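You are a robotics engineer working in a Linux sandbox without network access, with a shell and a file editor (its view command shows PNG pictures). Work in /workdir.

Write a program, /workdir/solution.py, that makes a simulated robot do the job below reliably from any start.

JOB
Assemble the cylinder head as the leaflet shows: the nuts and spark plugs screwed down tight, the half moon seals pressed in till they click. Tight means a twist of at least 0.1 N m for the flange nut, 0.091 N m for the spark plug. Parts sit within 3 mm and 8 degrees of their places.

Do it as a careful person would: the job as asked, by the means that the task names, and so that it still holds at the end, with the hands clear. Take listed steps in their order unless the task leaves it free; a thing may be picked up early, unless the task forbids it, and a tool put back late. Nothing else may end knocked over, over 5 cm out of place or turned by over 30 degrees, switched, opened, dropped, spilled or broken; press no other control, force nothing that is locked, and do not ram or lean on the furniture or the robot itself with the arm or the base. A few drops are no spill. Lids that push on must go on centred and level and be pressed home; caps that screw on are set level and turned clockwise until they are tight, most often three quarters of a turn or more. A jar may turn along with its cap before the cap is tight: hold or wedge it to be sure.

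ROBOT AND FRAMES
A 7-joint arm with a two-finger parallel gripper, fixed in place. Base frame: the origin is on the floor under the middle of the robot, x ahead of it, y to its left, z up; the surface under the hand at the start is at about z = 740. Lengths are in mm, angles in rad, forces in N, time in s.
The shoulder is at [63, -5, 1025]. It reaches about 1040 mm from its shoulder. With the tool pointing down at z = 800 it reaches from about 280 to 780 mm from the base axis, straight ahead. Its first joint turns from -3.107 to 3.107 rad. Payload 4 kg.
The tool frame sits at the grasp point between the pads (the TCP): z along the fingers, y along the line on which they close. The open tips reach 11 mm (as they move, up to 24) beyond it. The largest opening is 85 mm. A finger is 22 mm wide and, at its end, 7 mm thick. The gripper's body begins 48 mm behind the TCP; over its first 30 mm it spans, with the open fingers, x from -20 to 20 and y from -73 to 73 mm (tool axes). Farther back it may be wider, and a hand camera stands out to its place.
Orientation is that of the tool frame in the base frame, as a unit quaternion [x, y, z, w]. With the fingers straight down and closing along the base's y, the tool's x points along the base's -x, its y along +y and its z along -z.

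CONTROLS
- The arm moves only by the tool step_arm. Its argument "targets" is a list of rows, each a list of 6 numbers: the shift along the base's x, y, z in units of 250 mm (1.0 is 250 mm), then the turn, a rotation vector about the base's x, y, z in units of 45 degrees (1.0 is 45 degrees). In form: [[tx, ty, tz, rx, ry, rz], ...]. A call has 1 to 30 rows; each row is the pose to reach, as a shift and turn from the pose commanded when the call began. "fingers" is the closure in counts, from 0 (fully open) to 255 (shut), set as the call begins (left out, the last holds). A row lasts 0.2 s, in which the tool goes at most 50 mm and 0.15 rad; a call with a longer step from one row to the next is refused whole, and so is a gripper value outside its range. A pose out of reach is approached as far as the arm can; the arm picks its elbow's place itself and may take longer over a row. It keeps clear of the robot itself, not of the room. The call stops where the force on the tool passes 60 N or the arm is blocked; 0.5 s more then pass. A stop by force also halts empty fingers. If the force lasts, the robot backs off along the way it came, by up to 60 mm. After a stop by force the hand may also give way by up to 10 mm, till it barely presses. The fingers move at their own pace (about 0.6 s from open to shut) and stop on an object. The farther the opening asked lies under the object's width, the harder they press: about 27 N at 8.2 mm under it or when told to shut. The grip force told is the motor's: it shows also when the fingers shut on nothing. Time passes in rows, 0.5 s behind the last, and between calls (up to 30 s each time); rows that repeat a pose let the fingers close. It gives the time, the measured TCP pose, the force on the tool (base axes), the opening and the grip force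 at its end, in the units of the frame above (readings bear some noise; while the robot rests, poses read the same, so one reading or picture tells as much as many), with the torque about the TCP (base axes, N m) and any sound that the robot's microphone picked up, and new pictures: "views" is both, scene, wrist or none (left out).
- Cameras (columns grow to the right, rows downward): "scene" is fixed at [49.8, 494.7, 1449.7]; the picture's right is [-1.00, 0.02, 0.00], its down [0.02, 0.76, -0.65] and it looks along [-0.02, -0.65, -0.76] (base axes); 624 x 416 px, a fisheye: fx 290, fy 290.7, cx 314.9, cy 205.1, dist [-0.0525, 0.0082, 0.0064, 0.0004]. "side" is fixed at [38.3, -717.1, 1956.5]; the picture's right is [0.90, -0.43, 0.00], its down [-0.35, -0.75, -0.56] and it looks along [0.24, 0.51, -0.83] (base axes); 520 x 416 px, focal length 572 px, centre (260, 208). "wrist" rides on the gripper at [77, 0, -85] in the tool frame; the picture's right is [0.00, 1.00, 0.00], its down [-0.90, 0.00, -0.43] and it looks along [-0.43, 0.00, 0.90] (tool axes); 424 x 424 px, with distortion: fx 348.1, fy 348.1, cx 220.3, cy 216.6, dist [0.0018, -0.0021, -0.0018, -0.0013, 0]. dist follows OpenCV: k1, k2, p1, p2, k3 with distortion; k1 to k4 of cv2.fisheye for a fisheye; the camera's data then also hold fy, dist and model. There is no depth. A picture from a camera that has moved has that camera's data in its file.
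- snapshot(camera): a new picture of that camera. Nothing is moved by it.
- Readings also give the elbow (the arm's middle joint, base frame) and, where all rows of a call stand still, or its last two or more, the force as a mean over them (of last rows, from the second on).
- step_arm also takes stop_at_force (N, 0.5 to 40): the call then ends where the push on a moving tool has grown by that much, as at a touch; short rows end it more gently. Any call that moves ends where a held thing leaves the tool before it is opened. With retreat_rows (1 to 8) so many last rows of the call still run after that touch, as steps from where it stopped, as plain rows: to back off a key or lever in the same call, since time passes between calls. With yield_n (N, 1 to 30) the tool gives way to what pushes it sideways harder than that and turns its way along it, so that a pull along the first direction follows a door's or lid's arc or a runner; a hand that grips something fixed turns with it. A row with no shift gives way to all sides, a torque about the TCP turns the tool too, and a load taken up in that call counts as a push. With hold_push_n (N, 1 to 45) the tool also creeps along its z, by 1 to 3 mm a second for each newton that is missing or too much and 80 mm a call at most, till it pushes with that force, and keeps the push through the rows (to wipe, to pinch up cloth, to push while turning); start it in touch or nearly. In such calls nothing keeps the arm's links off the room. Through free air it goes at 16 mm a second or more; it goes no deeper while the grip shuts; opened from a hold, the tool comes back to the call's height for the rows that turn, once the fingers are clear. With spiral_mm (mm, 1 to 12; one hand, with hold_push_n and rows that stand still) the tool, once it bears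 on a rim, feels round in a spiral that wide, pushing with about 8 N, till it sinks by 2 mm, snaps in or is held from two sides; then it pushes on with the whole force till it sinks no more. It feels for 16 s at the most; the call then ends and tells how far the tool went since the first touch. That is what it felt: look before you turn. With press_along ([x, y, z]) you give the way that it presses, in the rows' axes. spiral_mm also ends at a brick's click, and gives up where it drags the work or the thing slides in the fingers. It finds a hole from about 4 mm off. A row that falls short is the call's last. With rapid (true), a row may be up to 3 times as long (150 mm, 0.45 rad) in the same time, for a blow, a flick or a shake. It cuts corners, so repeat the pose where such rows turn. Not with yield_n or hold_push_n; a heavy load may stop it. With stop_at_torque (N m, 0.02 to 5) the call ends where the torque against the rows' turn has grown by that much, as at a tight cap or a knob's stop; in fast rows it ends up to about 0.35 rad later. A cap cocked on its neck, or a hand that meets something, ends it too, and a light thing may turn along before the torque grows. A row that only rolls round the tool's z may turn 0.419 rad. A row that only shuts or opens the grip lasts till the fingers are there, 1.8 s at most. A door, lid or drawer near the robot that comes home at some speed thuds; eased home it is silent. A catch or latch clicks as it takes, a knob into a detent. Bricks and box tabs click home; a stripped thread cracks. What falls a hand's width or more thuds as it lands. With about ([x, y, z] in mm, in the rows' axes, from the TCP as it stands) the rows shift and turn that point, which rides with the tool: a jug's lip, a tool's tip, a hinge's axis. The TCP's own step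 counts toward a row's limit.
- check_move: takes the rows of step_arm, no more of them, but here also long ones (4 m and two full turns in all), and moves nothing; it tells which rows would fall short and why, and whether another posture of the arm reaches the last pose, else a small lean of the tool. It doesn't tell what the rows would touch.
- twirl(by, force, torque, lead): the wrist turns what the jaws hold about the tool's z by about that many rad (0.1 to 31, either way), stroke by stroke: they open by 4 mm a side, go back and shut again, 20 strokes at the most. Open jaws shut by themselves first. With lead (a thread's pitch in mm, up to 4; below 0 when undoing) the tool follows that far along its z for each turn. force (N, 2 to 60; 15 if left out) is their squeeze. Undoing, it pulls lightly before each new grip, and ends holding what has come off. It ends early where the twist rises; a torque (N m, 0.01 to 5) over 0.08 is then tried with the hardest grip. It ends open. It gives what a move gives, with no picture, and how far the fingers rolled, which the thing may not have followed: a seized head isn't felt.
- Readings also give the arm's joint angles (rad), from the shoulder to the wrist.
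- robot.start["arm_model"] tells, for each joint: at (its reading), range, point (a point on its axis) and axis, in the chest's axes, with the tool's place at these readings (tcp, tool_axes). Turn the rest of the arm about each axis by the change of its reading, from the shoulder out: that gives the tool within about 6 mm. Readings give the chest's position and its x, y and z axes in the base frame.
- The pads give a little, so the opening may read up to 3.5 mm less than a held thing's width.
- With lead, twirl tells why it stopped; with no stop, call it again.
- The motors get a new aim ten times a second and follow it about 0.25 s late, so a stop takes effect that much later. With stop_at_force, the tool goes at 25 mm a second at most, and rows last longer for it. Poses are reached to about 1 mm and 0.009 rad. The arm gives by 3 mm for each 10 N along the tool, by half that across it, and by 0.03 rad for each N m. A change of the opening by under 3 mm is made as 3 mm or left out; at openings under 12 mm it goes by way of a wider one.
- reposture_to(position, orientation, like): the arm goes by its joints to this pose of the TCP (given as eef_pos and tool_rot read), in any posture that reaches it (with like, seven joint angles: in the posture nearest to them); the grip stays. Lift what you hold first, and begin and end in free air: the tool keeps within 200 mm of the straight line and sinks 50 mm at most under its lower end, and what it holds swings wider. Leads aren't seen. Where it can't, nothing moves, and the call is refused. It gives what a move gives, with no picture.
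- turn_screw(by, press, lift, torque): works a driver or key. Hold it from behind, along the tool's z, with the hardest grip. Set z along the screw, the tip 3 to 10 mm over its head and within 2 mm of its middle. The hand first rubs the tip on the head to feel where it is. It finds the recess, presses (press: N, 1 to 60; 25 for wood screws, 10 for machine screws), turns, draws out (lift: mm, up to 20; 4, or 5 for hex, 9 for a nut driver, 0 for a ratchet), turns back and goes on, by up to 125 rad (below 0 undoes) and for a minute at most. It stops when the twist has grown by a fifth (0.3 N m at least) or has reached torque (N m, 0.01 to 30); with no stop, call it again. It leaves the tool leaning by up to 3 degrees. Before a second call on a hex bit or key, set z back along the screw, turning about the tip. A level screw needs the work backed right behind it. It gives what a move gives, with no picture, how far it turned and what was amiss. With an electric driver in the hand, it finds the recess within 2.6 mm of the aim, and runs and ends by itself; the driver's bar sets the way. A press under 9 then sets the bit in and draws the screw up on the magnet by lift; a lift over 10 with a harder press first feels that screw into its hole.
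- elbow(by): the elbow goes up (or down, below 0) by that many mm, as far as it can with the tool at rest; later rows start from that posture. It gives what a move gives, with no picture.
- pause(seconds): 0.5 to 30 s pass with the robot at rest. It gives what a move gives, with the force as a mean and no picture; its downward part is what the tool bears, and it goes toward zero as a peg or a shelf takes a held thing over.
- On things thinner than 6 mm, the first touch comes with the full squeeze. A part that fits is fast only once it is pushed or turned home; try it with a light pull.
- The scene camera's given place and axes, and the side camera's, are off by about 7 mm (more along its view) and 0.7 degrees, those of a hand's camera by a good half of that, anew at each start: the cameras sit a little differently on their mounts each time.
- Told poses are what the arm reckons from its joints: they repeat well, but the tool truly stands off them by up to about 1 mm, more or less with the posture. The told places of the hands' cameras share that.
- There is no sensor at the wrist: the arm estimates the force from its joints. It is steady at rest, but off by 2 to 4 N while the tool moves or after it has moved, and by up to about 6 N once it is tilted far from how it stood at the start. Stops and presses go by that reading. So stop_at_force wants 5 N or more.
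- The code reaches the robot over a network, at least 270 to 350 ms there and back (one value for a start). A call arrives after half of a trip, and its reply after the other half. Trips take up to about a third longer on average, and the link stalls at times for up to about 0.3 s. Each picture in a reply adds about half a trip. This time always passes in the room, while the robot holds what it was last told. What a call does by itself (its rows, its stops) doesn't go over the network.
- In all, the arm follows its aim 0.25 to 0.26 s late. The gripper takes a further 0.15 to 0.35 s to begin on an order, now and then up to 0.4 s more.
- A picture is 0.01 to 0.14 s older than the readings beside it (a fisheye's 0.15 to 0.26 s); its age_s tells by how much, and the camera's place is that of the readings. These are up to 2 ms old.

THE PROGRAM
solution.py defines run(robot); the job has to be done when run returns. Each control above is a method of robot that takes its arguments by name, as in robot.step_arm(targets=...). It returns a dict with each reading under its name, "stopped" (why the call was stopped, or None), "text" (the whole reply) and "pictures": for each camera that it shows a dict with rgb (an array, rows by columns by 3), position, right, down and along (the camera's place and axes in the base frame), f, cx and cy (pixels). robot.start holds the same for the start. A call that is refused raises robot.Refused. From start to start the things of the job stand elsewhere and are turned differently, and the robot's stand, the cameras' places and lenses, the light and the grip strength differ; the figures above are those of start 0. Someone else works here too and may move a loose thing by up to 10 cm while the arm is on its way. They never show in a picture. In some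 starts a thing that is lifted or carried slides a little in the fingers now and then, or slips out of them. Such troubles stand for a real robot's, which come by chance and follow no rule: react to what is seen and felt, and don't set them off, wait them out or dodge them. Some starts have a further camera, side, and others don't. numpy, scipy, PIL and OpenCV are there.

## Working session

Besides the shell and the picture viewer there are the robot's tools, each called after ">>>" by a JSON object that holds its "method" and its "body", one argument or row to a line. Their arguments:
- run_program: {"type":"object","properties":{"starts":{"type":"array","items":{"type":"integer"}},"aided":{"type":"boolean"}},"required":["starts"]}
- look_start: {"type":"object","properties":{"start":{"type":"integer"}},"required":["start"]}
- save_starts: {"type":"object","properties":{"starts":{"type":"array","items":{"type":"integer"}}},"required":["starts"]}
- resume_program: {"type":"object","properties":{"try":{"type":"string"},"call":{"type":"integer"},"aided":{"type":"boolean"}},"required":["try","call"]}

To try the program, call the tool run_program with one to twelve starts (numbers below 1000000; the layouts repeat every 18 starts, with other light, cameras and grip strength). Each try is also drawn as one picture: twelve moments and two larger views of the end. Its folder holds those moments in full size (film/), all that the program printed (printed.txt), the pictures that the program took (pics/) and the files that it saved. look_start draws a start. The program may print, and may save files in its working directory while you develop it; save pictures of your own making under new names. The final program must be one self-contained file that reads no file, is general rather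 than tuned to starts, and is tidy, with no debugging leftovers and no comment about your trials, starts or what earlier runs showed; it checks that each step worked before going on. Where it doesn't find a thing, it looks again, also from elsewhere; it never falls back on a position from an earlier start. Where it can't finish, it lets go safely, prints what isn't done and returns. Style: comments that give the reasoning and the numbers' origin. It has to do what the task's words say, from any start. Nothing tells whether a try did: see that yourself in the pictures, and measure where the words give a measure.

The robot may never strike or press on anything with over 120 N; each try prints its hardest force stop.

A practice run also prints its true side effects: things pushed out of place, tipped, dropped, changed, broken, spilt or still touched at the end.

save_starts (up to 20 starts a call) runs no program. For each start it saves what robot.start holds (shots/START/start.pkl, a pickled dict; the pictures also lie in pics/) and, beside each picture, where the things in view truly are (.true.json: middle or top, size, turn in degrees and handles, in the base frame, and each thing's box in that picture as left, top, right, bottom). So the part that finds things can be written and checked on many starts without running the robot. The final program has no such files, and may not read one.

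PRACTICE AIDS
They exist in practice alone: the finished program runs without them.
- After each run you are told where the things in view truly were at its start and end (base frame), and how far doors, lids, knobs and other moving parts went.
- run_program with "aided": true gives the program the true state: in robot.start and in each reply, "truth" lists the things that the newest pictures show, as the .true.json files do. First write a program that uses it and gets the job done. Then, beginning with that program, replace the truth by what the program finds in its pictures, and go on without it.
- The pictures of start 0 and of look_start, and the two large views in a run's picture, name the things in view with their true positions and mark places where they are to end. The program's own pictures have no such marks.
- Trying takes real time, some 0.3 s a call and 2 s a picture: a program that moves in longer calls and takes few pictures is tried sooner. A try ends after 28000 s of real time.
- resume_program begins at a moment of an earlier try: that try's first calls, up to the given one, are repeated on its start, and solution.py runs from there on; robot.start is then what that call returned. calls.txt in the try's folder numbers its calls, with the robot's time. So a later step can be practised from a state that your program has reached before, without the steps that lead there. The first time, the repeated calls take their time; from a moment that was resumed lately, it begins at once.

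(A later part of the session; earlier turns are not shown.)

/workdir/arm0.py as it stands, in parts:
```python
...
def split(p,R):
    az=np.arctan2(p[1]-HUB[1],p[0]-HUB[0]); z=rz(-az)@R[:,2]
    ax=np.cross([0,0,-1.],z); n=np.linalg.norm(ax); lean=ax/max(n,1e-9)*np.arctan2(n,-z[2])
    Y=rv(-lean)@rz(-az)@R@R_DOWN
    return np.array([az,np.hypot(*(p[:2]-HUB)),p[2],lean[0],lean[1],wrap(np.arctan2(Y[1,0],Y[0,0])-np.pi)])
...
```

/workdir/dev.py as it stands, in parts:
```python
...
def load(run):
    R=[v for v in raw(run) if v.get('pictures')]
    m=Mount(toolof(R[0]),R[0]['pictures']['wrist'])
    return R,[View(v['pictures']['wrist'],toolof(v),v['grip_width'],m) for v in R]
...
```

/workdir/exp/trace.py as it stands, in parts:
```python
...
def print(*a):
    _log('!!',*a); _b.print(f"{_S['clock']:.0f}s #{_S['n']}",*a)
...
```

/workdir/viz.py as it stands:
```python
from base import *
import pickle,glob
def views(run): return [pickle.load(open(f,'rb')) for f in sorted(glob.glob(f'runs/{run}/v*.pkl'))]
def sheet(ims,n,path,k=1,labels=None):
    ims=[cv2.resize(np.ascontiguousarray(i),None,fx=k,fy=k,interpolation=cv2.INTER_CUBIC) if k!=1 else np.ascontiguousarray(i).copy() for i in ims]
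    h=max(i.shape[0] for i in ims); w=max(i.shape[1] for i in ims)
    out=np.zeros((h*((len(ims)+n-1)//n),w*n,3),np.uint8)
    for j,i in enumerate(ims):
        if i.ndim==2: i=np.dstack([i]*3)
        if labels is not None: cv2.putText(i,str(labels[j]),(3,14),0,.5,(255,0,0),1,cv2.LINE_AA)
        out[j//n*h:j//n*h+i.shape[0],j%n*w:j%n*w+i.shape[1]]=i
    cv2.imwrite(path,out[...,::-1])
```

View /workdir/runs/054_start1030/film.png

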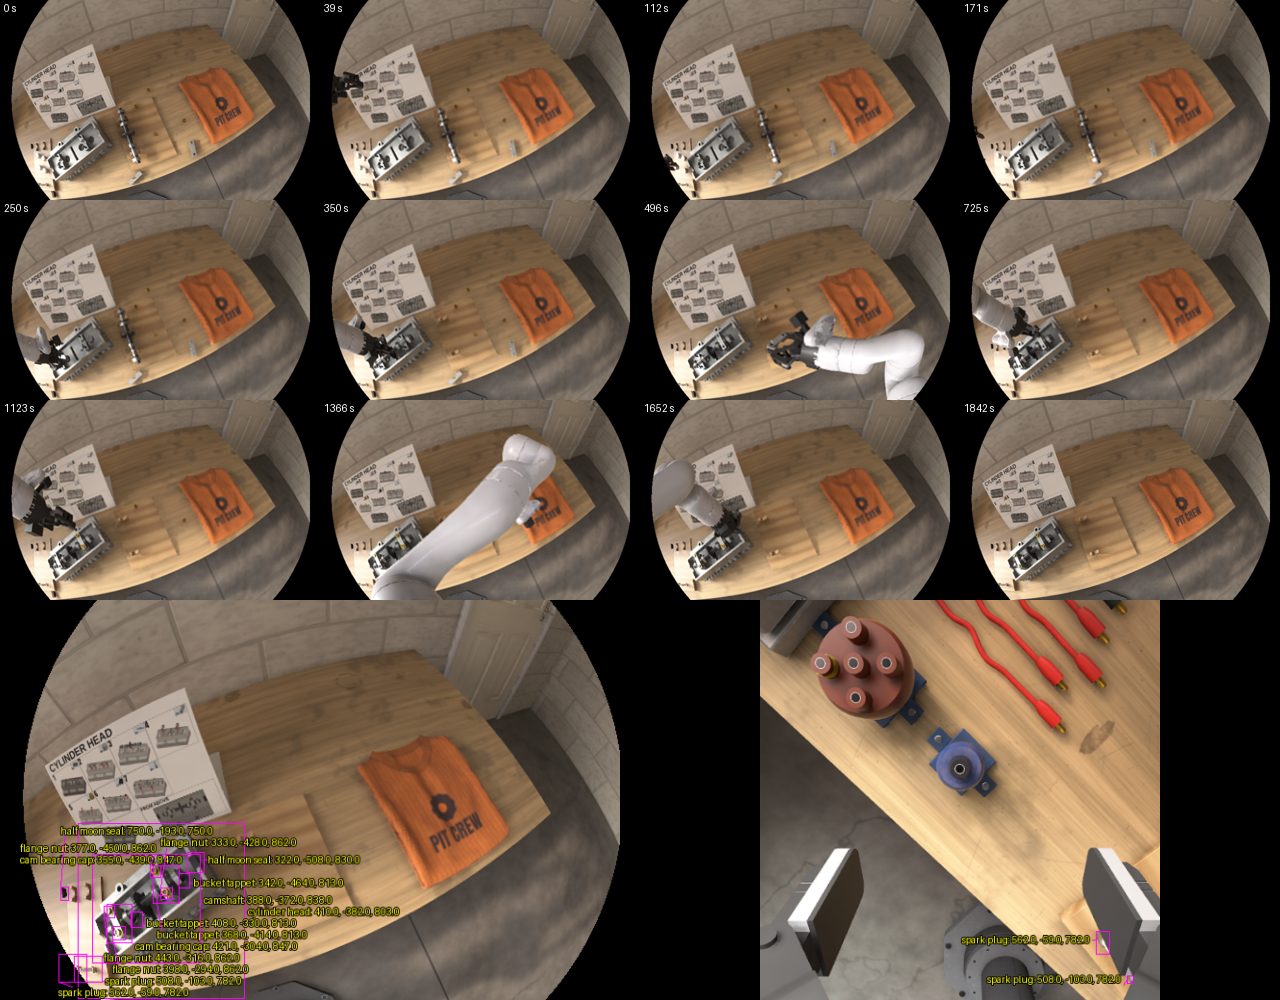

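```bash
cd /workdir && cat src/e_scene.py
```

```text
# ---------------------------------------------------------------- the bench

class Thing:
    """A shape at a pose; merit (0 to 1) tells how well the pictures bore it out."""

    def __init__(self, shape, T, merit=1.0):
        self.shape, self.T, self.merit = shape, T, merit
        self.checked = False        # whether it has been looked at from close by

    @property
    def at(self):
        return self.T[:3, 3]

    @property
    def solid(self):
        return self.shape.body, self.T


def solids(things):
    return [thing.solid for thing in things]


def overlap(thing, others):
    """How deep a thing reaches into any of the others."""
    depth = 0
    for other in others:
        if norm(other.at - thing.at) < other.shape.body.radius + thing.shape.body.radius:
            for a, b in ((thing, other), (other, thing)):
                P = b.shape.body.points
                P = apply(b.T, np.vstack([P, P / 2]) if b.shape in FILL else P)     # a small part's inside too
                if other.shape is HEAD:
                    P = P[SOCKETS.gap(apply(inv(other.T), P)) > 0]
                depth = max(depth, -a.shape.body.gap(apply(inv(a.T), P)).min(initial=0))
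    return depth


def grid(centre, radius, step, heights):
    """Spots within a radius round the centre, at each height."""
    t = np.arange(-(radius // step), radius // step + 1) * step
    return np.array([(centre[0] + x, centre[1] + y, z) for x in t for y in t for z in heights
                     if np.hypot(x, y) <= radius])


def best_views(views, p, count, blockers=()):
    """The nearest views that show the point."""
    seeing = [view for view in views if view.shows(np.array([p]), blockers, 8)[0]]
    return sorted(seeing, key=lambda view: norm(view.T[:3, 3] - p))[:count]


class Plan:
    """The survey's pictures as one map of the bench from above, in cells of 4 mm."""

    CELL, CORNER, SIZE = 4.0, np.array([-500.0, -1100.0]), (400, 550)

    def __init__(self, views):
        self.views = views
        self.cells = np.moveaxis(np.indices(self.SIZE), 0, -1) * self.CELL + self.CORNER
        wood = cv2.morphologyEx((self.layer("wood", TABLE) > 0.7).astype(np.uint8), cv2.MORPH_OPEN, np.ones((3, 3)))
        _, labels, stats, _ = cv2.connectedComponentsWithStats(wood)
        big = 1 + np.flatnonzero(stats[1:, cv2.CC_STAT_AREA] >= 0.2 * stats[1:, cv2.CC_STAT_AREA].max(initial=0))
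        if not len(big):
            raise Trouble("the bench is not in sight")
        self.edges = ConvexHull(self.cells[np.isin(labels, big)]).equations      # a bench top is convex

    def bare(self):
        """The share of bare wood in the 100 mm round each cell."""
        return cv2.blur(np.nan_to_num(self.layer("wood", TABLE)), (25, 25))

    def layer(self, colour, z, views=None, ground=None):
        """The share of the views in which each cell, taken at height z, has the colour (nan where none shows it).
        ground gives the pixels of a view that count; else all do that the fingers leave free."""
        total, count = np.zeros(self.SIZE), np.zeros(self.SIZE)
        for view in views or self.views:
            uv = view.project(np.dstack([self.cells, np.full(self.SIZE, z)])).astype(np.float32)
            free = ground(view) if ground else grow(view.silhouette([(view.fingers, view.tool)]), 8) == 0
            free = cv2.remap(free.astype(np.uint8), uv, None, cv2.INTER_NEAREST)
            total += free * cv2.remap(view.colours[colour], uv, None, cv2.INTER_LINEAR)
            count += free
        return total / np.where(count, count, np.nan)

    def inside(self, P):
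        """How far each point lies within the bench's edge."""
        return -functools.reduce(np.maximum, (P[..., 0] * a + P[..., 1] * b + c for a, b, c in self.edges))

    @functools.lru_cache(maxsize=4)
    def inside_picture(self, view):
        """The same for the ground at each pixel of a picture."""
        pixels = np.moveaxis(np.indices(view.rgb.shape[:2])[::-1, ::4, ::4], 0, -1) + 1.5
        return cv2.resize(self.inside(view.ground(pixels, TABLE)).astype(np.float32), tuple(view.size))

    def rectangles(self, length, width, z, count, views=None, ground=None):
        """The poses of the grey patches on the bench, taken at height z, that are most like such a rectangle."""
        grey = np.nan_to_num(self.layer("grey", z, views, ground) - 0.5) * (self.inside(self.cells) > 0)
        yaws = np.arange(36) * np.pi / 36
        n = int((np.hypot(length, width) / 2 + 30) / self.CELL)
        x, y = (np.indices((2 * n + 1,) * 2) - n) * self.CELL
        scores = np.zeros((len(yaws), *self.SIZE), np.float32)
        for score, yaw in zip(scores, yaws):
            out = np.maximum(abs(x * np.cos(yaw) + y * np.sin(yaw)) - length / 2,
                             abs(y * np.cos(yaw) - x * np.sin(yaw)) - width / 2)
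            core, halo = out < 0, (out > 5) & (out < 30)
            kernel = core / core.sum() - 0.5 * halo / halo.sum()
            score[:] = cv2.filter2D(grey, -1, kernel, borderType=cv2.BORDER_CONSTANT)
        best = scores.max(0)
        for _ in range(count):
            cell = np.unravel_index(best.argmax(), self.SIZE)
            yield pose((*self.cells[cell], TABLE), rot(Z * yaws[scores[:, cell[0], cell[1]].argmax()]))
            best[norm(self.cells - self.cells[cell], axis=2) < 70] = -1


def locate(shape, views, guesses, radius, swing, slack, spread=STANDING, blockers=()):
    """The best fit of a big thing near any of the guessed poses, within a radius and a swing either way."""
    fits = []
    for T in guesses:
        near = [view for view in views if view.shows(apply(T, shape.sharp[::5, :3]), blockers).mean() > 0.15]
        if near:
            step = 2 * slack / shape.body.radius
            turns = [rot(Z * yaw) @ T[:3, :3] for yaw in np.arange(-(swing // step), swing // step + 1) * step]
            spots = grid(T[:3, 3], radius, 1.5 * slack, [apply(T, shape.body.points)[:, 2].min()])
            _, T = max(search(shape, near, turns, spots, slack, blockers), key=lambda found: found[0])
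            fits.append(Fit(shape, T, near, spread, (8, 6, 4, 3, 2, 2), blockers))
    return max(fits, key=lambda fit: fit.match * min(fit.seen, 100), default=None)


HALF_TURN = turn(Z * np.pi)


def find_head(plan):
    """The best fit of the head, if any. From above it is a grey patch whose middle lies 23.5 mm off the camshaft."""
    guesses = [T @ side @ pose(Y * 23.5) for T in plan.rectangles(316, 150, TABLE + 70, 3)
               for side in (np.eye(4), HALF_TURN)]
    return locate(HEAD, plan.views, guesses, 30, 0.15, 4)


def calibrate(head, views):
    """Solves for the camera's mount, till the pictures agree on the head's pose, and returns that.

    The head has parallel edges 6 to 8 mm apart, to which a joint fit can lock on wrongly. So it is first sought
    in each picture alone: seen from different sides, a camera off its place puts it in different places."""
    mount = views[0].mount
    for solved in range(4):
        alone = [locate(HEAD, [view], [levelled(head, TABLE)], 24, 0.03, 2) for view in views]
        if not all(alone):
            break
        places = np.array([fit.T[:2, 3] for fit in alone])
        if solved and np.ptp(places, axis=0).max() < 1.5 and np.mean([fit.match for fit in alone]) > 0.4:
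            return head
        effects = np.vstack([np.c_[np.eye(2), -view.T[:2, :2]] for view in views])
        place, offset = np.linalg.lstsq(effects, places.ravel(), rcond=None)[0].reshape(2, 2)
        mount.T, head = mount.T @ pose((*offset, 0)), pose((*place, TABLE), head[:3, :3])
        for reach in [(10, 6, 4, 2)] * 2 + [(3, 2, 2)]:
            head = Fit(HEAD, levelled(head, TABLE), views, STANDING, reach, calibrate=True).T
    mount.T = mount.told
    raise Trouble("the pictures don't agree on where the cylinder head is")


SMALL = {"grey": (TAPPET, CAP, PLUG, SEAL), "brass": (NUT,)}    # the parts that a blob of each colour may be
FILL = {TAPPET: 0.5, CAP: 0.5, PLUG: 0.3, SEAL: 0.8, NUT: 0.6}  # metal mirrors the wood, except where it faces up
BOARDS = (PLUG_BOARD, CAM_BOARD)
# A part's merit is the share of its edges that were found, times how well its colour matched.
CLEAR = 0.45                    # a part in plain view reaches this
SURE = 0.28                     # the least at which a part counts as seen
CREDIBLE = 0.2                  # the least that is worth a close look before the whole bench is searched


def in_the_way(blockers, views, centre, radius):
    """Those blockers that hide anything near the centre in one of the views."""
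    P = centre + box(*[(-radius, 0, radius)] * 2, (0, radius))
    return [(body, T) for body, T in blockers
            if any(body.hides(apply(inv(T), P), apply(inv(T), view.T[:3, 3])).any() for view in views)]


class Scene:
    """What is known to be on the bench."""

    def __init__(self, plan, head):
        self.plan, self.head = plan, head
        self.furniture, self.loose = [], []
        self.fitted = []            # (shape, pose in the head's frame)
        self.losses = []            # places where parts have gone astray
        self.refuted = []           # places where a close look found nothing to take

    def assembly(self):
        return [self.head] + [Thing(shape, self.head.T @ T) for shape, T in self.fitted]

    def things(self, but=()):
        return [thing for thing in self.assembly() + self.furniture + self.loose if thing not in but]

    def find_leaflet(self):
        """Adds the leaflet, which stands facing the head. True if it is clearly seen."""
        guesses = [T if (T[:3, 3] - self.head.at) @ T[:3, 1] > 0 else T @ HALF_TURN
                   for T in self.plan.rectangles(420, 190, TABLE + 3, 3, ground=self.open_ground)]
        views, blockers = self.plan.views, solids(self.things())
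        fits = [locate(LEAFLET, views, [T @ pose(Y * -95)], 70, 0.2, 4, blockers=blockers) for T in guesses]
        # A fit may lock on to the printed frame, 10 mm within the paper's edge; a finer search frees it.
        fits += [locate(LEAFLET, views, [levelled(fit.T, TABLE)], 14, 0.02, 1.3, blockers=blockers)
                 for fit in fits if fit]
        found = [Thing(LEAFLET, fit.T, fit.match * min(1, fit.seen / 40)) for fit in fits if fit]
        found = [thing for thing in found if thing.merit > CLEAR and overlap(thing, [self.head]) < 10]
        self.furniture += sorted(found, key=lambda thing: thing.merit)[-1:]
        return any(thing.merit > 0.6 for thing in found)        # its long edges alone match to 0.5 anywhere along it

    def take_stock(self, views):
        """Finds the parts and their boards."""
        self.find_camshaft(self.plan.views)
        self.scan(views)
        self.find_boards(views)

    def find_camshaft(self, views):
        """Adds the camshaft, a long grey patch. It is sought level at the height of its saddles, then at any slant,
        and on top of the head if that is where it was lost."""
        def ground(view):       # the floor beyond the bench is grey too
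            return self.open_ground(view) & (self.plan.inside_picture(view) > 9)

        guesses = [shifted(T, Z * 41) for T in self.plan.rectangles(240, 22, TABLE + 43, 3, views, ground)]
        fit = locate(CAMSHAFT, views, guesses, 20, 0.1, 2, LEVEL, solids(self.things()))
        found = [Thing(CAMSHAFT, fit.T, fit.match * min(1, fit.seen / 180))] if fit else []
        if not fit or found[0].merit < CLEAR:
            spots = [T[:3, 3] for T in guesses]
            spots += [np.array([*p[:2], TABLE + RIM + 10]) for p in self.losses[-1:] if self.head_gap(p) < 30]
            found += [self.puzzle_out(CAMSHAFT, best_views(views, p, 3), p) for p in spots if best_views(views, p, 1)]
        best = max(found, key=lambda thing: thing.merit, default=None)
        if best and best.merit > CLEAR and self.enter(best):
            self.find_boards(views)
            return best
        return None

    def find_boards(self, views):
        """Adds the boards that are not known yet, by the parts in their holders, which lie along a board's x.
        The camshaft is at its board's origin, 41 mm up; the plugs stand 70 mm apart, 110 mm from theirs."""
        shafts = [thing for thing in self.loose if thing.shape is CAMSHAFT and abs(thing.at[2] - TABLE - 41) < 6]
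        plugs = [thing for thing in self.loose if thing.shape is PLUG and thing.T[2, 2] > 0.9]
        clues = [(CAM_BOARD, shaft.at, shaft.T[:3, 0], 0) for shaft in shafts]
        clues += [(PLUG_BOARD, (a.at + b.at) / 2, a.at - b.at, 110) for a, b in itertools.combinations(plugs, 2)
                  if abs(norm(a.at - b.at) - 70) < 10]
        for shape, at, along, offset in clues:
            if all(thing.shape is not shape for thing in self.furniture):
                T = pose((*at[:2], TABLE), rot(Z * np.arctan2(along[1], along[0])))
                guesses = [T @ side @ pose(Y * offset) for side in (np.eye(4), HALF_TURN)]
                fit = locate(shape, views, guesses, 6, 0.04, 1.5, blockers=solids(self.things()))
                if fit and fit.seen > 40:
                    self.furniture.append(Thing(shape, fit.T, fit.match))

    def supports(self, at, radius):
        """The heights on which a part within a radius of this point may lie: the bench, or a board (9 mm)."""
        depths = []
        for board in self.furniture:
            if board.shape in BOARDS:
                slab, p = board.shape.body.pieces[0][:, :2], apply(inv(board.T), at)[:2]
                depths.append(min(*(p - slab.min(0)), *(slab.max(0) - p)))
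        depth = max(depths, default=-np.inf)
        return [TABLE] * int(depth < radius) + [TABLE + 9] * int(depth > -radius or len(depths) < 2)

    def open_ground(self, view, but=()):
        """The pixels that neither the fingers nor a known thing cover."""
        known = [thing for thing in self.things(but) if thing.shape not in BOARDS]
        return (grow(view.silhouette(solids(known)), 4) | grow(view.silhouette([(view.fingers, view.tool)]), 6)) == 0

    def blobs(self, view):
        """The patches in a picture that could be a part and that no known thing explains: (size, colour, pixel)."""
        free, inside = self.open_ground(view), self.plan.inside_picture(view)
        square = np.ones((3, 3), np.uint8)
        # The floor is grey too, so grey only counts well within the bench's edge.
        masks = {colour: cv2.morphologyEx(cv2.morphologyEx(
            ((view.colours[colour] > 0.5) & free & (inside > margin)).astype(np.uint8),
            cv2.MORPH_CLOSE, square), cv2.MORPH_OPEN, square) for colour, margin in (("grey", 9), ("brass", -15))}
        # What joins on to something long or red, or runs out of the picture, is not one of the parts.
        red = view.colours["red"] & free
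        _, groups, spans, _ = cv2.connectedComponentsWithStats(grow(masks["grey"] | masks["brass"] | red, 2))
        for colour, mask in masks.items():
< truncated lines 272-292 >
...ur = view.colours[shape.colour]
            area, inside, around = area + mask.sum(), inside + (colour * mask).sum(), around + colour[halo & free].sum()
        thing = Thing(shape, fit.T @ turn(X * np.pi) if shape is TAPPET and fit.T[2, 2] < 0 else fit.T)
        edges = fit.match * min(1, fit.seen / (180 if shape is CAMSHAFT else 30))       # a few edge points prove little
        colour = min(1, inside / area / FILL.get(shape, 0.5)) * inside / (inside + around)
        thing.merit = edges * colour * np.clip(1.75 - overlap(thing, self.assembly()) / 4, 0, 1)
        return thing

    def identify(self, shape, views, source, uv):
        """The best fit of a part of that shape to the blob at uv in the source view."""
        at = source.ground(uv, TABLE + 15)
        everything = solids(self.things())
        views = [source] + best_views([view for view in views if view is not source], at, 2, everything[:1])
        blockers = in_the_way(everything, views, at, shape.body.radius)
        slack = 0.3 + shape.body.radius / 20
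        found = []
        for tilt, period in shape.rests:
            heights = shape.body.points @ tilt[2]
            # The blob is mostly the part's top. It lies on the bench or on a board.
            spots = np.vstack([grid(source.ground(uv, z + 0.75 * np.ptp(heights)), 0.5 * shape.body.radius,
                                    1.5 * slack, [z]) for z in self.supports(at, shape.body.radius)])
            turns = [rot(Z * yaw) @ tilt for yaw in np.arange(0, period - 0.01, 2.4 * slack / shape.body.radius)]
            found += sorted(search(shape, views, turns, spots, slack, blockers), key=lambda f: -f[0])[:2]
        found = sorted(found, key=lambda f: -f[0])[:6]
        ground = [self.open_ground(view) for view in views]
        return max((self.judge(shape, T, views, LYING, blockers, ground) for _, T in found),
                   key=lambda thing: thing.merit)

    def scan(self, views):
        """Adds the parts that these pictures show and that are not known yet."""
        new, tried = [], []
        for _, colour, uv, view in sorted(((*blob, view) for view in views for blob in self.blobs(view)),
                                          key=lambda blob: -blob[0]):
            at = view.ground(uv, TABLE + 15)
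            explained = grow(view.silhouette(solids(new)), 3)[int(uv[1]), int(uv[0])]
            if explained or sum(norm(at - p) < 12 for p in tried) > 1:
                continue
            tried.append(at)
            best = max((self.identify(shape, views, view, uv) for shape in SMALL[colour]), key=lambda t: t.merit)
            if best.merit > SURE and self.enter(best):
                new.append(best)
        return new

    def enter(self, part):
        """Puts a part on the map, unless a better one takes up its room. True if it did."""
        rivals = [thing for thing in self.loose if overlap(part, [thing]) > 3]
        if any(thing.checked or thing.merit > part.merit for thing in rivals):
            return False
        self.loose = [thing for thing in self.loose if thing not in rivals] + [part]
        return True

    def puzzle_out(self, shape, views, at):
        """The best fit of a part that lies any way up near a point: on the head, or leaning on something."""
        r = shape.body.radius
        blockers = in_the_way(solids(self.things()), views, at, r)
        slack = 1 + r / 30
        axis, spins = shape.spindle
        count = int(4 * np.pi * (r / (2.4 * slack)) ** 2)
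        heights = (2 * np.arange(count) + 1) / count - 1
        # Steps of the golden angle spread the directions evenly over the sphere.
        directions = [rot(Z * 2.4 * k) @ (np.sqrt(1 - h * h), 0, h) for k, h in enumerate(heights)]
        # Where the spindle lies across the part, its two ends look alike.
        turns = [align(axis, d) @ rot(axis * 2 * np.pi * k / spins) for d in directions if axis is Z or 0 <= d[2] < 0.8
                 for k in range(spins)]
        step = max(1.5 * slack, 3)      # a long part's middle is far up if it stands on end
        spots = grid(at, 8 + min(r / 2, 30), 1.5 * slack, at[2] + np.arange(-3 * step, np.clip(r - 5, 20, 30), step))
        found = sorted(search(shape, views, turns, spots, slack, blockers, False), key=lambda f: -f[0])[:25]
        ground = [self.open_ground(view) for view in views]
        return max((self.judge(shape, T, views, TUMBLED, blockers, ground, (8, 5, 3, 2, 2)) for _, T in found),
                   key=lambda thing: thing.merit)

    def review(self, views, part):
        """Brings the bench up to date from close pictures of a part. Returns what lies in its place, if anything.
        The neighbours in full view are taken off the map meanwhile, so that a false one can't mask a true one."""
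        def blockers(thing):
            return in_the_way(solids(self.things([thing])), views, thing.at, thing.shape.body.radius)

        for board in self.furniture:
            if board.shape in BOARDS:
                spread = [1.5, 1.5, 0.1, 1e-4, 1e-4, 0.01]
                board.T = Fit(board.shape, board.T, views, spread, blockers=blockers(board)).T
        near = [thing for thing in self.loose if thing.shape in FILL and thing is not part and all(
            view.shows(apply(thing.T, thing.shape.body.points), blockers(thing)).mean() > 0.7 for view in views)]
        self.loose = [thing for thing in self.loose if thing not in near + [part]]
        found = self.recognise_camshaft(views, part) if part.shape is CAMSHAFT else self.recognise(views, part)
        if found:
            found.checked = True
            self.loose = [thing for thing in self.loose if overlap(found, [thing]) < 3] + [found]
        else:
            self.refuted.append(part.at)
        for thing in sorted(near, key=lambda thing: -thing.merit):
            seen = self.refit(views, thing)
            if 0.08 < seen.merit < CLEAR:
                seen = self.recognise(views, thing, False) or thing
            if seen.merit > SURE and self.enter(seen):
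                seen.checked = thing.checked and seen.shape is thing.shape
        self.scan(views)
        return found

    def refit(self, views, part):
        """A part, fitted anew from where it was thought to be."""
        blockers = in_the_way(solids(self.things()), views, part.at, part.shape.body.radius)
        ground = [self.open_ground(view) for view in views]
        return self.judge(part.shape, part.T, views, LYING, blockers, ground, (8, 5, 3, 2, 2))

    def recognise_camshaft(self, views, part):
        """The camshaft where it was thought to be, or None. Its lobes tell how far it has rolled."""
        blockers = in_the_way(solids(self.things()), views, part.at, CAMSHAFT.body.radius)
        fit = locate(CAMSHAFT, views, [part.T], 10, 0.1, 2, [30, 30, 30, 0.05, 0.05, 0.5], blockers)
        T = fit.T if fit and fit.match > 0.45 else self.puzzle_out(CAMSHAFT, views, part.at).T
        fit = max((Fit(CAMSHAFT, T @ turn(X * roll), views, TUMBLED, (6, 4, 2, 2), blockers)
                   for roll in rad(range(0, 360, 30))), key=lambda fit: fit.match)
        return Thing(CAMSHAFT, fit.T, fit.match) if fit.match > 0.4 else None

    def recognise(self, views, part, thorough=True):
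        """The small part that close pictures show where this one was thought to be, or None. Far from where the
        parts belong, and against the head's many edges, only a clear one counts."""
        blockers = in_the_way(solids(self.things()), views, part.at, part.shape.body.radius)
        ground = [self.open_ground(view) for view in views]
        options = [self.refit(views, part)]
        if not self.on_head(part):
            top = views[0].project(part.at + Z * (part.at[2] - part.shape.body.lowest(part.T)) / 2)
            alike = SMALL.get(part.shape.colour, SMALL["grey"])
            options += [self.identify(shape, views, views[0], top) for shape in alike]
        unclear = 0.08 < max(thing.merit for thing in options) < CLEAR and not self.stray(part)
        if thorough and (unclear or self.head_gap(part.at) < 20):       # it may lean on something
            options.append(self.puzzle_out(part.shape, views, part.at))
        best = max(options, key=lambda thing: thing.merit)
        # Within the fit's own doubt about its tilt, a part that is nearly upright stands level. A seal may rock.
        if angle(best.T[:3, 2], Z) < rad(3 if best.shape is SEAL else 7):
            level = self.judge(best.shape, levelled(best.T, best.at[2]), views, LEVEL, blockers, ground)
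            best = level if level.merit > 0.87 * best.merit else best
        # The pictures tell a height to about 2 mm only; the top that the part lies on tells it better.
        gap = min((z - best.shape.body.lowest(best.T) for z in self.supports(best.at, 5)), key=abs)
        if abs(gap) < 3:
            best.T = shifted(best.T, Z * gap)
        return best if best.merit > (CLEAR if self.stray(best) or self.on_head(best) else SURE) else None

    def examine(self, views, shape, seat):
        """The pose (in the head's frame) of the part that is on or over a seat, or None if there is none. An empty
        seat has much the same outline as its part, so the edges that the part should hide count against it."""
        assembly, screwed = self.assembly(), shape in (NUT, PLUG)
        spread = [1, 1, 4, 0.012, 0.012, 0.2 if screwed else 0.02]
        guesses = [self.head.T @ shifted(seat, Z * rise) @ turn(Z * yaw)
                   for rise in (0, 3, 6, 9) for yaw in (rad([0, 15, 30, 45]) if screwed else [0])]
        fits = [Fit(shape, T, views, spread, (4, 3, 2, 2), solids(assembly)) for T in guesses]
        fit = max(fits, key=lambda fit: fit.match - 0.01 * abs(fit.T[2, 3] - TABLE - seat[2, 3]))
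        T, showing = inv(self.head.T) @ fit.T, [0]
        for view, thing in itertools.product(views, assembly):
            others = solids(other for other in assembly if other is not thing)
            p, uv, normals = view.outline(thing.shape, thing.T, others)
            eye = inv(self.head.T @ seat) @ view.T
            covered = shape.body.hides(apply(eye, p), eye[:3, 3], 1.0)
            if covered.any():
                offsets, contrast = view.edge_near(uv[covered], normals[covered], 2)
                showing += list(contrast * np.exp(-(offsets / 1.2) ** 2))
        merit = fit.match - 0.5 * np.mean(showing)
        if shape is NUT:        # its stud still shows through it, but nothing on the bare head is brass
            merit += 0.4 * np.mean([(view.colours["brass"] * mask).sum() / max(mask.sum(), 1)
                                    for view in views for mask in [view.silhouette([(shape.body, fit.T)])]])
        in_line = norm(T[:2, 3] - seat[:2, 3]) < 3 and angle(T[:3, 2], Z) < rad(8)      # the task's limits
        if in_line and merit > SURE and T[2, 3] > seat[2, 3] - 4:
            return shifted(T, Z * max(0, seat[2, 3] - T[2, 3]))
        return None

    def head_gap(self, p):
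        """How far a point lies beside the head, seen from above."""
        return HEAD.body.gap(apply(inv(self.head.T), [(*p[:2], TABLE + 10)]))[0]

    def on_head(self, thing):
        return self.head_gap(thing.at) < 0

    def stray(self, thing):
        """By how much a thing is more than 150 mm from the head, the boards and where parts were lost."""
        homes = [self.head] + [thing for thing in self.furniture if thing.shape in BOARDS]
        gaps = [home.shape.body.gap(apply(inv(home.T), [thing.at]))[0] for home in homes]
        return max(0, min(gaps + [norm((thing.at - p)[:2]) - 50 for p in self.losses]) - 150)

    def credit(self, thing, shape):
        """How credible it is that a thing is a part of this shape. A stray thing is more likely a bit of something
        else, and from afar the grey parts can be taken for each other. What lies on the head is in the way, so it
        goes first."""
        doubt = self.stray(thing) / 200 + 0.25 * sum(norm(thing.at - p) < 15 for p in self.refuted)
        if norm((thing.at - SHOULDER)[:2]) > 950:       # out of any reach
            return -np.inf
        if thing.shape is shape:
            return thing.merit - doubt + 0.5 * self.on_head(thing)
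        alike = shape in SMALL["grey"] and thing.shape in SMALL["grey"] and not thing.checked and not doubt
        return CREDIBLE + 0.01 / (1 + thing.merit) if alike else -np.inf

    def likeliest(self, shape):
        best = max(self.loose, key=lambda thing: self.credit(thing, shape), default=None)
        return best if best and self.credit(best, shape) > -np.inf else None

    def seek(self, shape, views):
        """Adds all that is new in these pictures; True if there is a credible new part of that shape."""
        new = [self.find_camshaft(views)] if shape is CAMSHAFT else []
        new += self.scan(views)
        return any(thing and thing.shape is shape and self.credit(thing, shape) > CREDIBLE for thing in new)

    def changes(self, shape, head_then, then, now):
        """Compares two like sets of pictures of the head. Returns up to three places where they agree that there
        are new edges which no known thing explains, each as a part to be looked at more closely."""
        layers = []
        for z in np.arange(8, 140, 6):      # the places where a part's middle could be: 4 to 16 mm over something
            P = np.array(list(itertools.product(range(-210, 211, 5), range(-155, 111, 5), [z])), float)
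            height = np.minimum(HEAD.body.gap(P), z)
            layers.append(apply(self.head.T, P[(height > 4) & (height < 16)]))
        P = np.vstack(layers)
        P = P[self.plan.inside(P) > 0]
        total, count = np.zeros(len(P)), np.zeros(len(P))
        known = solids(self.assembly()[1:] + self.loose)
        for old, new in zip(then, now):
            pixels = np.moveaxis(np.indices(new.rgb.shape[:2])[::-1], 0, -1)
            uv = old.project(apply(head_then @ inv(self.head.T), new.ground(pixels, TABLE + 60))).astype(np.float32)
            before = np.dstack([cv2.remap(grow(edges, 2), uv, None, cv2.INTER_NEAREST, borderValue=255)
                                for edges in np.moveaxis(old.edge_maps, 2, 0).copy()])
            fresh = (new.edge_maps.astype(np.float32) - before).max(2).clip(0) / 255
            fresh *= grow(new.silhouette(known + [(new.fingers, new.tool)]), 4) == 0
            fresh = cv2.GaussianBlur(fresh, (0, 0), min(shape.body.radius / 2, 10) * new.scale(self.head.at + Z * 60))
            seen = np.concatenate([new.shows(part, solids(self.assembly())) for part in np.array_split(P, 10)])
            u, v = new.project(P[seen]).round().astype(int).T
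            total[seen] += np.sqrt(fresh[v, u])
            count += seen
        score, marks = total / (count + 0.7), []
        while len(marks) < 3 and score.max() > CREDIBLE:
            marks.append(Thing(shape, pose(P[score.argmax()]), score.max()))
            score[norm(P - marks[-1].at, axis=1) < 22] = 0
        return marks
```

```bash
cd /workdir && cat > tmp/crops.py <<'EOF'
import sys,glob,json,cv2,numpy as np
run=sys.argv[1]; P=np.array([float(v) for v in sys.argv[2:5]])
ims=[]
for f in sorted(glob.glob(f'runs/{run}/pics/*_wrist.json')):
    d=json.load(open(f))
    R=np.array([d['right'],d['down'],d['along']]); p=R@(P-np.array(d['position']))
    if p[2]<30: continue
    u=p[0]/p[2]*d['f']+d['cx']; v=p[1]/p[2]*d['f']+d['cy']
    if 3<u<421 and 3<v<421:
        im=cv2.imread(f[:-5]+'.png'); im=cv2.copyMakeBorder(im,60,60,60,60,0)
        c=cv2.resize(im[int(v):int(v)+120,int(u):int(u)+120],(240,240),interpolation=cv2.INTER_CUBIC)
        cv2.putText(c,f.split('/')[-1][:3]+' d%d'%p[2],(4,16),0,.55,(0,0,255),2); ims.append(c)
print(len(ims))
ims=ims[:15]+ims[15:][-15:]
while len(ims)%6: ims.append(np.zeros_like(ims[0]))
cv2.imwrite('tmp/a.png',np.vstack([np.hstack(ims[i:i+6]) for i in range(0,len(ims),6)]))
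EOF
./py tmp/crops.py 054_start1030 750 -193 750; sed -n 268,296p src/e_scene.py; ls runs/054_start1030; cat runs/054_start1030/pics/379_wrist.json; ls exp | tail -30
```

```text
16
        # What joins on to something long or red, or runs out of the picture, is not one of the parts.
        red = view.colours["red"] & free
        _, groups, spans, _ = cv2.connectedComponentsWithStats(grow(masks["grey"] | masks["brass"] | red, 2))
        for colour, mask in masks.items():
            _, labels, stats, centres = cv2.connectedComponentsWithStats(mask)
            for i in range(1, len(stats)):
                at = view.ground(centres[i], TABLE + 15)
                scale, area, group = view.scale(at), stats[i, cv2.CC_STAT_AREA], groups[labels == i][0]
                corner, span = spans[group, :2], spans[group, 2:4]
                if (area > 30 * scale ** 2 and span.max() < 170 * scale and red[groups == group].sum() < 25 * scale ** 2
                        and corner.min() > 0 and (corner + span < view.size).all() and norm(at - self.head.at) < 750):
                    yield area, colour, centres[i]

    def judge(self, shape, T, views, spread, blockers, ground, reach=(4, 3, 2, 2)):
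        """A part fitted from the pose T. Its merit is the share of its edges that were found, cut down where its
        silhouette lacks its colour, where that colour goes on beyond it (over each view's open ground), and where
        it would reach into the assembly."""
        fit = Fit(shape, T, views, spread, reach, blockers)
        area, inside, around = 1e-6, 1e-6, 0
        for view, free in zip(views, ground):
            mask = view.silhouette([(shape.body, fit.T)])
            halo = (grow(mask, 5 * view.scale(fit.T[:3, 3])) > grow(mask, 1)) & (self.plan.inside_picture(view) > 5)
            if shape.colour == "grey":      # grey in front of grey tells nothing
                mask = mask * free
            colour = view.colours[shape.colour]
            area, inside, around = area + mask.sum(), inside + (colour * mask).sum(), around + colour[halo & free].sum()
        thing = Thing(shape, fit.T @ turn(X * np.pi) if shape is TAPPET and fit.T[2, 2] < 0 else fit.T)
        edges = fit.match * min(1, fit.seen / (180 if shape is CAMSHAFT else 30))       # a few edge points prove little
        colour = min(1, inside / area / FILL.get(shape, 0.5)) * inside / (inside + around)
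calls.txt
film
film.png
pics
printed.txt
solution.py
{"position": [834.4, 119.8, 930.5], "right": [0.0032, -1.0, -0.004], "down": [-0.9832, -0.0039, 0.1823], "along": [-0.1823, 0.0034, -0.9832], "f": 348.1, "cx": 220.3, "cy": 216.6, "fy": 348.1, "dist": [0.0018, -0.0021, -0.0018, -0.0013, 0], "model": "radial", "age_s": 0.103}t42.py
t43.py
t44.py
t45.py
t46.py
t47.py
t48.py
t49.py
t50.py
t51.py
t52.py
t53.py
t54.py
t55.py
t56.py
t57.py
t58.py
t59.py
t60.py
t61.py
t62.py
t63.py
t64.py
t65.py
t66.py
t67.py
trace.py
walldrop.py
wind.py
wind2.py
```

View /workdir/tmp/a.png

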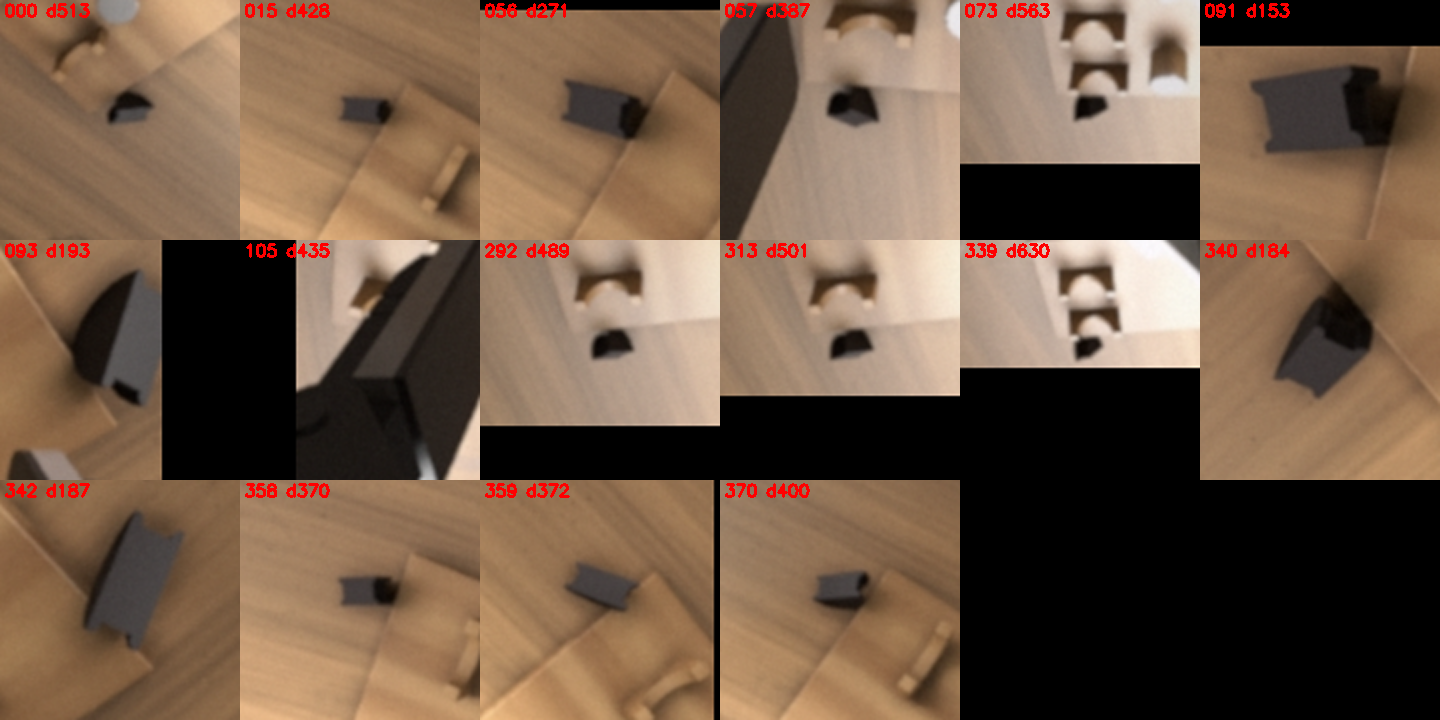

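```bash
cd /workdir && grep -l "pics/" exp/*.py | tail -8; sed -n 1,60p exp/t66.py; cat exp/trace.py | head -120
```

```text
exp/replay.py
# margins of examine: each measure_head pair, on the seat looked at, before and after the part is there
import sys,os,re; sys.path.insert(0,'exp')
from dev import *
def evidence(sc,views,shape,seat):
    self=sc
    assembly, screwed = self.assembly(), shape in (NUT, PLUG)
    spread = [1, 1, 4, 0.012, 0.012, 0.2 if screwed else 0.02]
    guesses = [self.head.T @ shifted(seat, Z * rise) @ turn(Z * yaw) for rise in (0, 3, 6, 9) for yaw in (rad([0, 15, 30, 45]) if screwed else [0])]
    fits = [Fit(shape, T, views, spread, (4, 3, 2, 2), solids(assembly)) for T in guesses]
    fit = max(fits, key=lambda fit: fit.match - 0.01 * abs(fit.T[2, 3] - TABLE - seat[2, 3]))
    T, showing = inv(self.head.T) @ fit.T, [0]
    for view, thing in itertools.product(views, assembly):
        others = solids(other for other in assembly if other is not thing)
        p, uv, normals = view.outline(thing.shape, thing.T, others)
        eye = inv(self.head.T @ seat) @ view.T
        covered = shape.body.hides(apply(eye, p), eye[:3, 3], 1.0)
        if covered.any():
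            offsets, contrast = view.edge_near(uv[covered], normals[covered], 2)
            showing += list(contrast * np.exp(-(offsets / 1.2) ** 2))
    col=np.mean([v.colours[shape.colour][v.silhouette([(shape.body,fit.T)])>0].mean() for v in views])
    return fit.match,np.mean(showing),col,norm(T[:2,3]-seat[:2,3]),np.degrees(angle(T[:3,2],Z)),T[2,3]-seat[2,3]
out=[]
for run in sys.argv[2:]:
    run=os.path.basename(run); N=numbers(run); n=0
    for l in open(f'runs/{run}/log.txt'):
        if l[0]=='#': n=int(l.split()[0][1:])
        if l.startswith('   examine'):
            r,v,sc,pl=replay(run,n); k=len(sc.fitted); views=[rec(run,N[N.index(n)-1])[1],v]; shape,seat=STEPS[k]
            sc.head.T=Fit(HEAD,levelled(sc.head.T,TABLE),views,STANDING,(6,4,2,2),solids(sc.assembly()[1:])+[(shape.body,sc.head.T@seat)]).T
            for j in (k,k+1):
                if j<len(STEPS) and STEPS[j][0] is shape:
                    p=apply(sc.head.T,STEPS[j][1][:3,3])
                    if not all(w.shows(np.array([p+Z*8]),margin=25)[0] for w in views): continue
                    t=trueof(r,shape,p); there=t is not None and norm(t['centre']-p)<4
                    out.append((run,n,shape.name,there,j==k,*evidence(sc,views,shape,STEPS[j][1])))
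pickle.dump(out,open(sys.argv[1],'wb'))

# ---- development tracing
import pickle as _pk, builtins as _b, traceback as _tb, time as _time, sys as _sys
np.set_printoptions(precision=2,suppress=True,linewidth=220)
_S=dict(n=0,job=None,clock=0,truth={})
_STD=('clock','eef_pos','tool_rot','ft_force','ft_torque','grip_width','gripper_force','joint angles','elbow',"joints allow a turn about the tool's z of",'chest position','chest axes')
_NAMES={'bucket tappet':TAPPET,'cam bearing cap':CAP,'camshaft':CAMSHAFT,'flange nut':NUT,'half moon seal':SEAL,'spark plug':PLUG,'cylinder head':HEAD}
def _log(*a):
    with open('log.txt','a') as f: _b.print(*a,file=f)
def print(*a):
    _log('!!',*a); _b.print(f"{_S['clock']:.0f}s #{_S['n']}",*a)
def _show(T): return np.r_[T[:3,3],np.degrees(Rotation.from_matrix(T[:3,:3]).as_euler('xyz'))].round(1)
def _true(shape,p):
    L=[t for t in _S.get('last',[]) if _NAMES.get(t['name']) is shape]
    if not L: return ''
    t=min(L,key=lambda t:norm(t['centre']-p)); return f"TRUE d={(np.array(t['centre'])-p).round(1)} yaw {t['yaw']} tilt {t['tilt']}"
class _Proxy:
    def __init__(s,r): s.r=r; s.start=r.start; s.Refused=r.Refused
    def __getattr__(s,name):
        def call(**k):
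            if _S['clock']>_S.get('budget',3000): raise SystemError('dev budget')
            rep=getattr(s.r,name)(**k); _S['n']+=1; _S['clock']=rep['clock']; j=_S['job']
            f=_sys._getframe(1); who=[]
            while f:
                if f.f_code.co_name not in('follow','drive','feel','slide','call','wrapped','run','assemble','install','<listcomp>','_run','<module>') and 'self' in f.f_locals and isinstance(f.f_locals['self'],Job): who.append(f.f_code.co_name)
                f=f.f_back
            extra=[l.split('; the commanded')[0] for l in rep['text'].split('\n') if l.split(':')[0] not in _STD and 'picture' not in l]
            T=pose(rep['eef_pos'],Rotation.from_quat(rep['tool_rot']).as_matrix()); tip=T[:3,3]+tip_reach(rep['grip_width'])*T[:3,2]
            H=j.scene.head.T if j and j.scene else np.eye(4)
            _log(f"#{_S['n']} {rep['clock']:.0f}s {'<'.join(who[:3])} {name if name!='step_arm' else len(k['targets'])}",{a:b for a,b in k.items() if a not in('targets','views')} or '',apply(inv(H),tip).round(1),'F',(rep['ft_force']@H[:3,:3]).round(1),'w',rep['grip_width'],'PIC' if rep.get('pictures') else '',*[e[:230] for e in extra])
            if rep.get('pictures'):
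                _S['last']=rep.get('truth',[])
                _pk.dump(dict(rep,tag='<'.join(who[:3]),n=_S['n'],mount=j.mount.T,wood=j.mount.wood,fitted=[(s.name,T) for s,T in j.scene.fitted] if j.scene else [],losses=j.scene.losses if j.scene else [],held=j.held and (j.held.shape.name,j.held.T),things=[(t.shape.name,t.T,t.merit) for t in j.scene.things()] if j.scene else []),open(f"v{_S['n']:04d}.pkl",'wb'))
            return rep
        return call
def _wrap(cls,name,after):
    f=getattr(cls,name)
    def wrapped(self,*a,**k):
        t=_time.process_time(); r=f(self,*a,**k); _log(f'   {name} ({_time.process_time()-t:.1f}s cpu):',*after(self,a,r)); return r
    setattr(cls,name,wrapped)
def _thing(t): return f'{t.shape.name} {_show(t.T)} m{t.merit:.2f} {_true(t.shape,t.at)}' if t else 'None'
_wrap(Job,'survey',lambda s,a,r:[_show(inv(s.mount.told)@s.mount.T)]+['\n      '+_thing(t) for t in s.scene.things()]+[_pk.dump((s.scene.plan.edges,s.scene.plan.bare),open('plan.pkl','wb')) or ''])
_wrap(Scene,'review',lambda s,a,r:['was',_thing(a[1]),'\n       now',_thing(r)])
_wrap(Scene,'scan',lambda s,a,r:[_thing(t) for t in r])
_wrap(Planner,'direct',lambda s,a,r:[r and (_show(r.g),r.opening)])
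_wrap(Planner,'restaging',lambda s,a,r:[r and (_show(r.g),r.opening,r.cost,np.array(s.laying(a[0].shape,r)))])
_wrap(Planner,'dragging',lambda s,a,r:[r and (_show(r[0]),r[1])])
_wrap(Planner,'putting_down',lambda s,a,r:[r is not None and _show(r)])
_wrap(Job,'in_hand',lambda s,a,r:[_show(pose(r.at-s.held.at,r.T[:3,:3]@s.held.T[:3,:3].T)),f'm{r.merit:.2f}',_true(r.shape,apply(s.arm.T,s.held.at))])
_wrap(Job,'measure_head',lambda s,a,r:[_show(s.scene.head.T),_true(HEAD,apply(s.scene.head.T,[0,-23.5,62.5]))])
_wrap(Scene,'seek',lambda s,a,r:[r])
_wrap(Scene,'changes',lambda s,a,r:[_thing(t) for t in r])
_wrap(Scene,'examine',lambda s,a,r:[a[1].name,r is not None and _show(inv(a[2])@r),np.round(getattr(s,'evidence',0),2),_true(a[1],apply(s.head.T,a[2][:3,3]))])
_Fit=Fit.__init__
def _fit(self,shape,T,views,*a,**k):
    _Fit(self,shape,T,views,*a,**k); who=_sys._getframe(1).f_code.co_name
    if who in _LOUD: _log(f'      fit {who} {shape.name} n{len(views)} d={_show(inv(T)@self.T)} m{self.match:.2f} seen{self.seen}')
_wrap(Scene,'puzzle_out',lambda s,a,r:[a[2],_thing(r)])
_LOUD=('reach_for','fit_head')
Fit.__init__=_fit
_init=Job.__init__
def _jinit(self,robot): _S['job']=self; _init(self,robot)
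Job.__init__=_jinit
_run=run
def run(robot):
    try: _run(_Proxy(robot))
    except Exception: print(_tb.format_exc()[-900:])
    print('end')
```

```bash
cd /workdir && sed -n '/^class Fit/,$p' src/c_vision.py; ls runs/054_start1030/pics | grep png | head -30 | tr '\n' ' '
```

```text
class Fit:
    """A shape's pose T, moved until its edges lie on the pictures' edges.

    spread is the doubt about the given pose (shift, then turn, in the given axes); reach lists the search
    widths in px, round by round. With calibrate the camera's mount is solved for as well.
    match is the share of the visible edges that were found, seen their number."""

    def __init__(self, shape, T, views, spread, reach=(5, 3, 2, 2), blockers=(), axes=np.eye(3), calibrate=False):
        self.shape, self.T = shape, T
        mount = views[0].mount
        prior = np.concatenate([spread, MOUNT_SPREAD if calibrate else [1e-6] * 6, VIEW_SPREAD * len(views)]) ** -2.0
        x = np.zeros(len(prior))
        if calibrate:
            off = inv(mount.told) @ mount.T
            x[6:12] = *off[:3, 3], *rotvec(off)
        for width in reach:
            J, d, contrast = self.measure(views, x, width, blockers, axes)
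            step = np.zeros(len(x))
            for _ in range(4):      # reweighting, so that foreign edges lose their say
                weight = contrast / (1 + ((d - J @ step) / max(width / 4, 0.45)) ** 2) / max(width / 4, 0.6) ** 2
                step = np.linalg.solve((J.T * weight) @ J + np.diag(prior), (J.T * weight) @ d - prior * x)
            x += step
            self.T = pose(self.T[:3, 3] + axes @ step[:3], rot(axes @ step[3:6]) @ self.T[:3, :3])
            if calibrate:
                mount.T = nudged(mount.told, x[6:12])
        hits = contrast * np.exp(-((d - J @ step) / 0.9) ** 2)
        self.seen, self.match = len(hits), hits.sum() / max(len(hits), 1)

    def measure(self, views, x, width, blockers, axes):
        """Each edge point's offset from its edge in the picture, and how the unknowns move it."""
        rows = [np.zeros((0, len(x) + 2))]
        for i, view in enumerate(views):
            own = slice(12 + 6 * i, 18 + 6 * i)
            p, uv, normals = view.outline(self.shape, self.T, blockers, x[own])
            if len(p):
                g = normals * view.focal / p[:, 2:]
                g = np.c_[g, -(g * p[:, :2]).sum(1) / p[:, 2]]
                lever = p - apply(inv(view.T), self.T[:3, 3])
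                R = view.T[:3, :3].T @ axes
                J = np.zeros((len(p), len(x)))
                J[:, :6] = np.c_[g @ R, np.cross(lever, g) @ R]
                J[:, 6:12] = J[:, own] = -np.c_[g, np.cross(p, g)]
                rows.append(np.column_stack([J, *view.edge_near(uv, normals, width)]))
        rows = np.vstack(rows)
        return rows[:, :-2], rows[:, -2], rows[:, -1]


def grow(mask, px):
    n = 2 * int(round(px)) + 1
    return cv2.dilate(mask, cv2.getStructuringElement(cv2.MORPH_ELLIPSE, (n, n)))


def search(shape, views, turns, spots, slack, blockers=(), resting=True):
    """For each turn of a shape, the spot at which most of its edges lie within slack mm of the pictures' edges.

    The spots are for its lowest point if it is resting, else for its middle. Returns (score, pose) for each turn."""
    middle = spots.mean(0)
    maps = [cv2.GaussianBlur(grow(view.edge_maps, 0.6 * slack * view.scale(middle)), (0, 0),
                             0.5 * slack * view.scale(middle)) for view in views]
    results = []
    for R in turns:
        lift = -Z * (shape.body.points @ R[2]).min() * resting
        total, count = np.zeros(len(spots)), 0
        for view, edges in zip(views, maps):
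            _, uv, normals = view.outline(shape, pose(middle + lift, R), blockers)
            shifts = view.project(spots + lift) - view.project(middle + lift)
            u, v = (np.clip((uv[:, None, i] + shifts[:, i] + 0.5).astype(int), 0, view.size[i] - 1) for i in (0, 1))
            bins = np.round(np.arctan2(normals[:, 1], normals[:, 0]) * 8 / np.pi).astype(int) % 8
            total += edges[v, u, bins[:, None]].sum(0)
            count += len(uv)
        results.append((total.max() / 255 / (count + 10), pose(spots[total.argmax()] + lift, R)))
    return results


000_scene.png 000_side.png 000_wrist.png 004_wrist.png 005_wrist.png 007_wrist.png 008_wrist.png 010_wrist.png 011_wrist.png 013_wrist.png 015_wrist.png 016_wrist.png 018_wrist.png 019_wrist.png 021_wrist.png 023_wrist.png 024_wrist.png 026_wrist.png 027_wrist.png 029_wrist.png 030_wrist.png 033_wrist.png 036_wrist.png 044_wrist.png 045_wrist.png 047_wrist.png 048_wrist.png 050_wrist.png 052_wrist.png 056_wrist.png 
```

```bash
cd /workdir && cat exp/replay.py; cat exp/dev.py | head -60; cat py
```

```text
# views from the saved pictures of an unaided run
import sys,json,glob; sys.path.insert(0,'exp')
from dev import *
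from PIL import Image
def pic(run,n):
    d=json.load(open(f'runs/{run}/pics/{n:03d}_wrist.json')); d['rgb']=np.array(Image.open(f'runs/{run}/pics/{n:03d}_wrist.png').convert('RGB')); return d
def nums(run): return [int(f.split('/')[-1][:3]) for f in sorted(glob.glob(f'runs/{run}/pics/*_wrist.png'))]
def mountof(run):
    p=pic(run,0); m=Mount(np.eye(4),p)
    m.told=m.T=pose([77,0,-85],np.array([[0,1,0],unit([-0.9025,0,-0.4307]),unit([-0.4307,0,0.9025])]).T); return m
def view(run,n,m,w=85):
    p=pic(run,n); return View(p,told_pose(p)@inv(m.told),w,m)
#!/bin/bash
PYTHONPATH=/workdir:$PYTHONPATH exec python "$@"cat: exp/dev.py: No such file or directory
```

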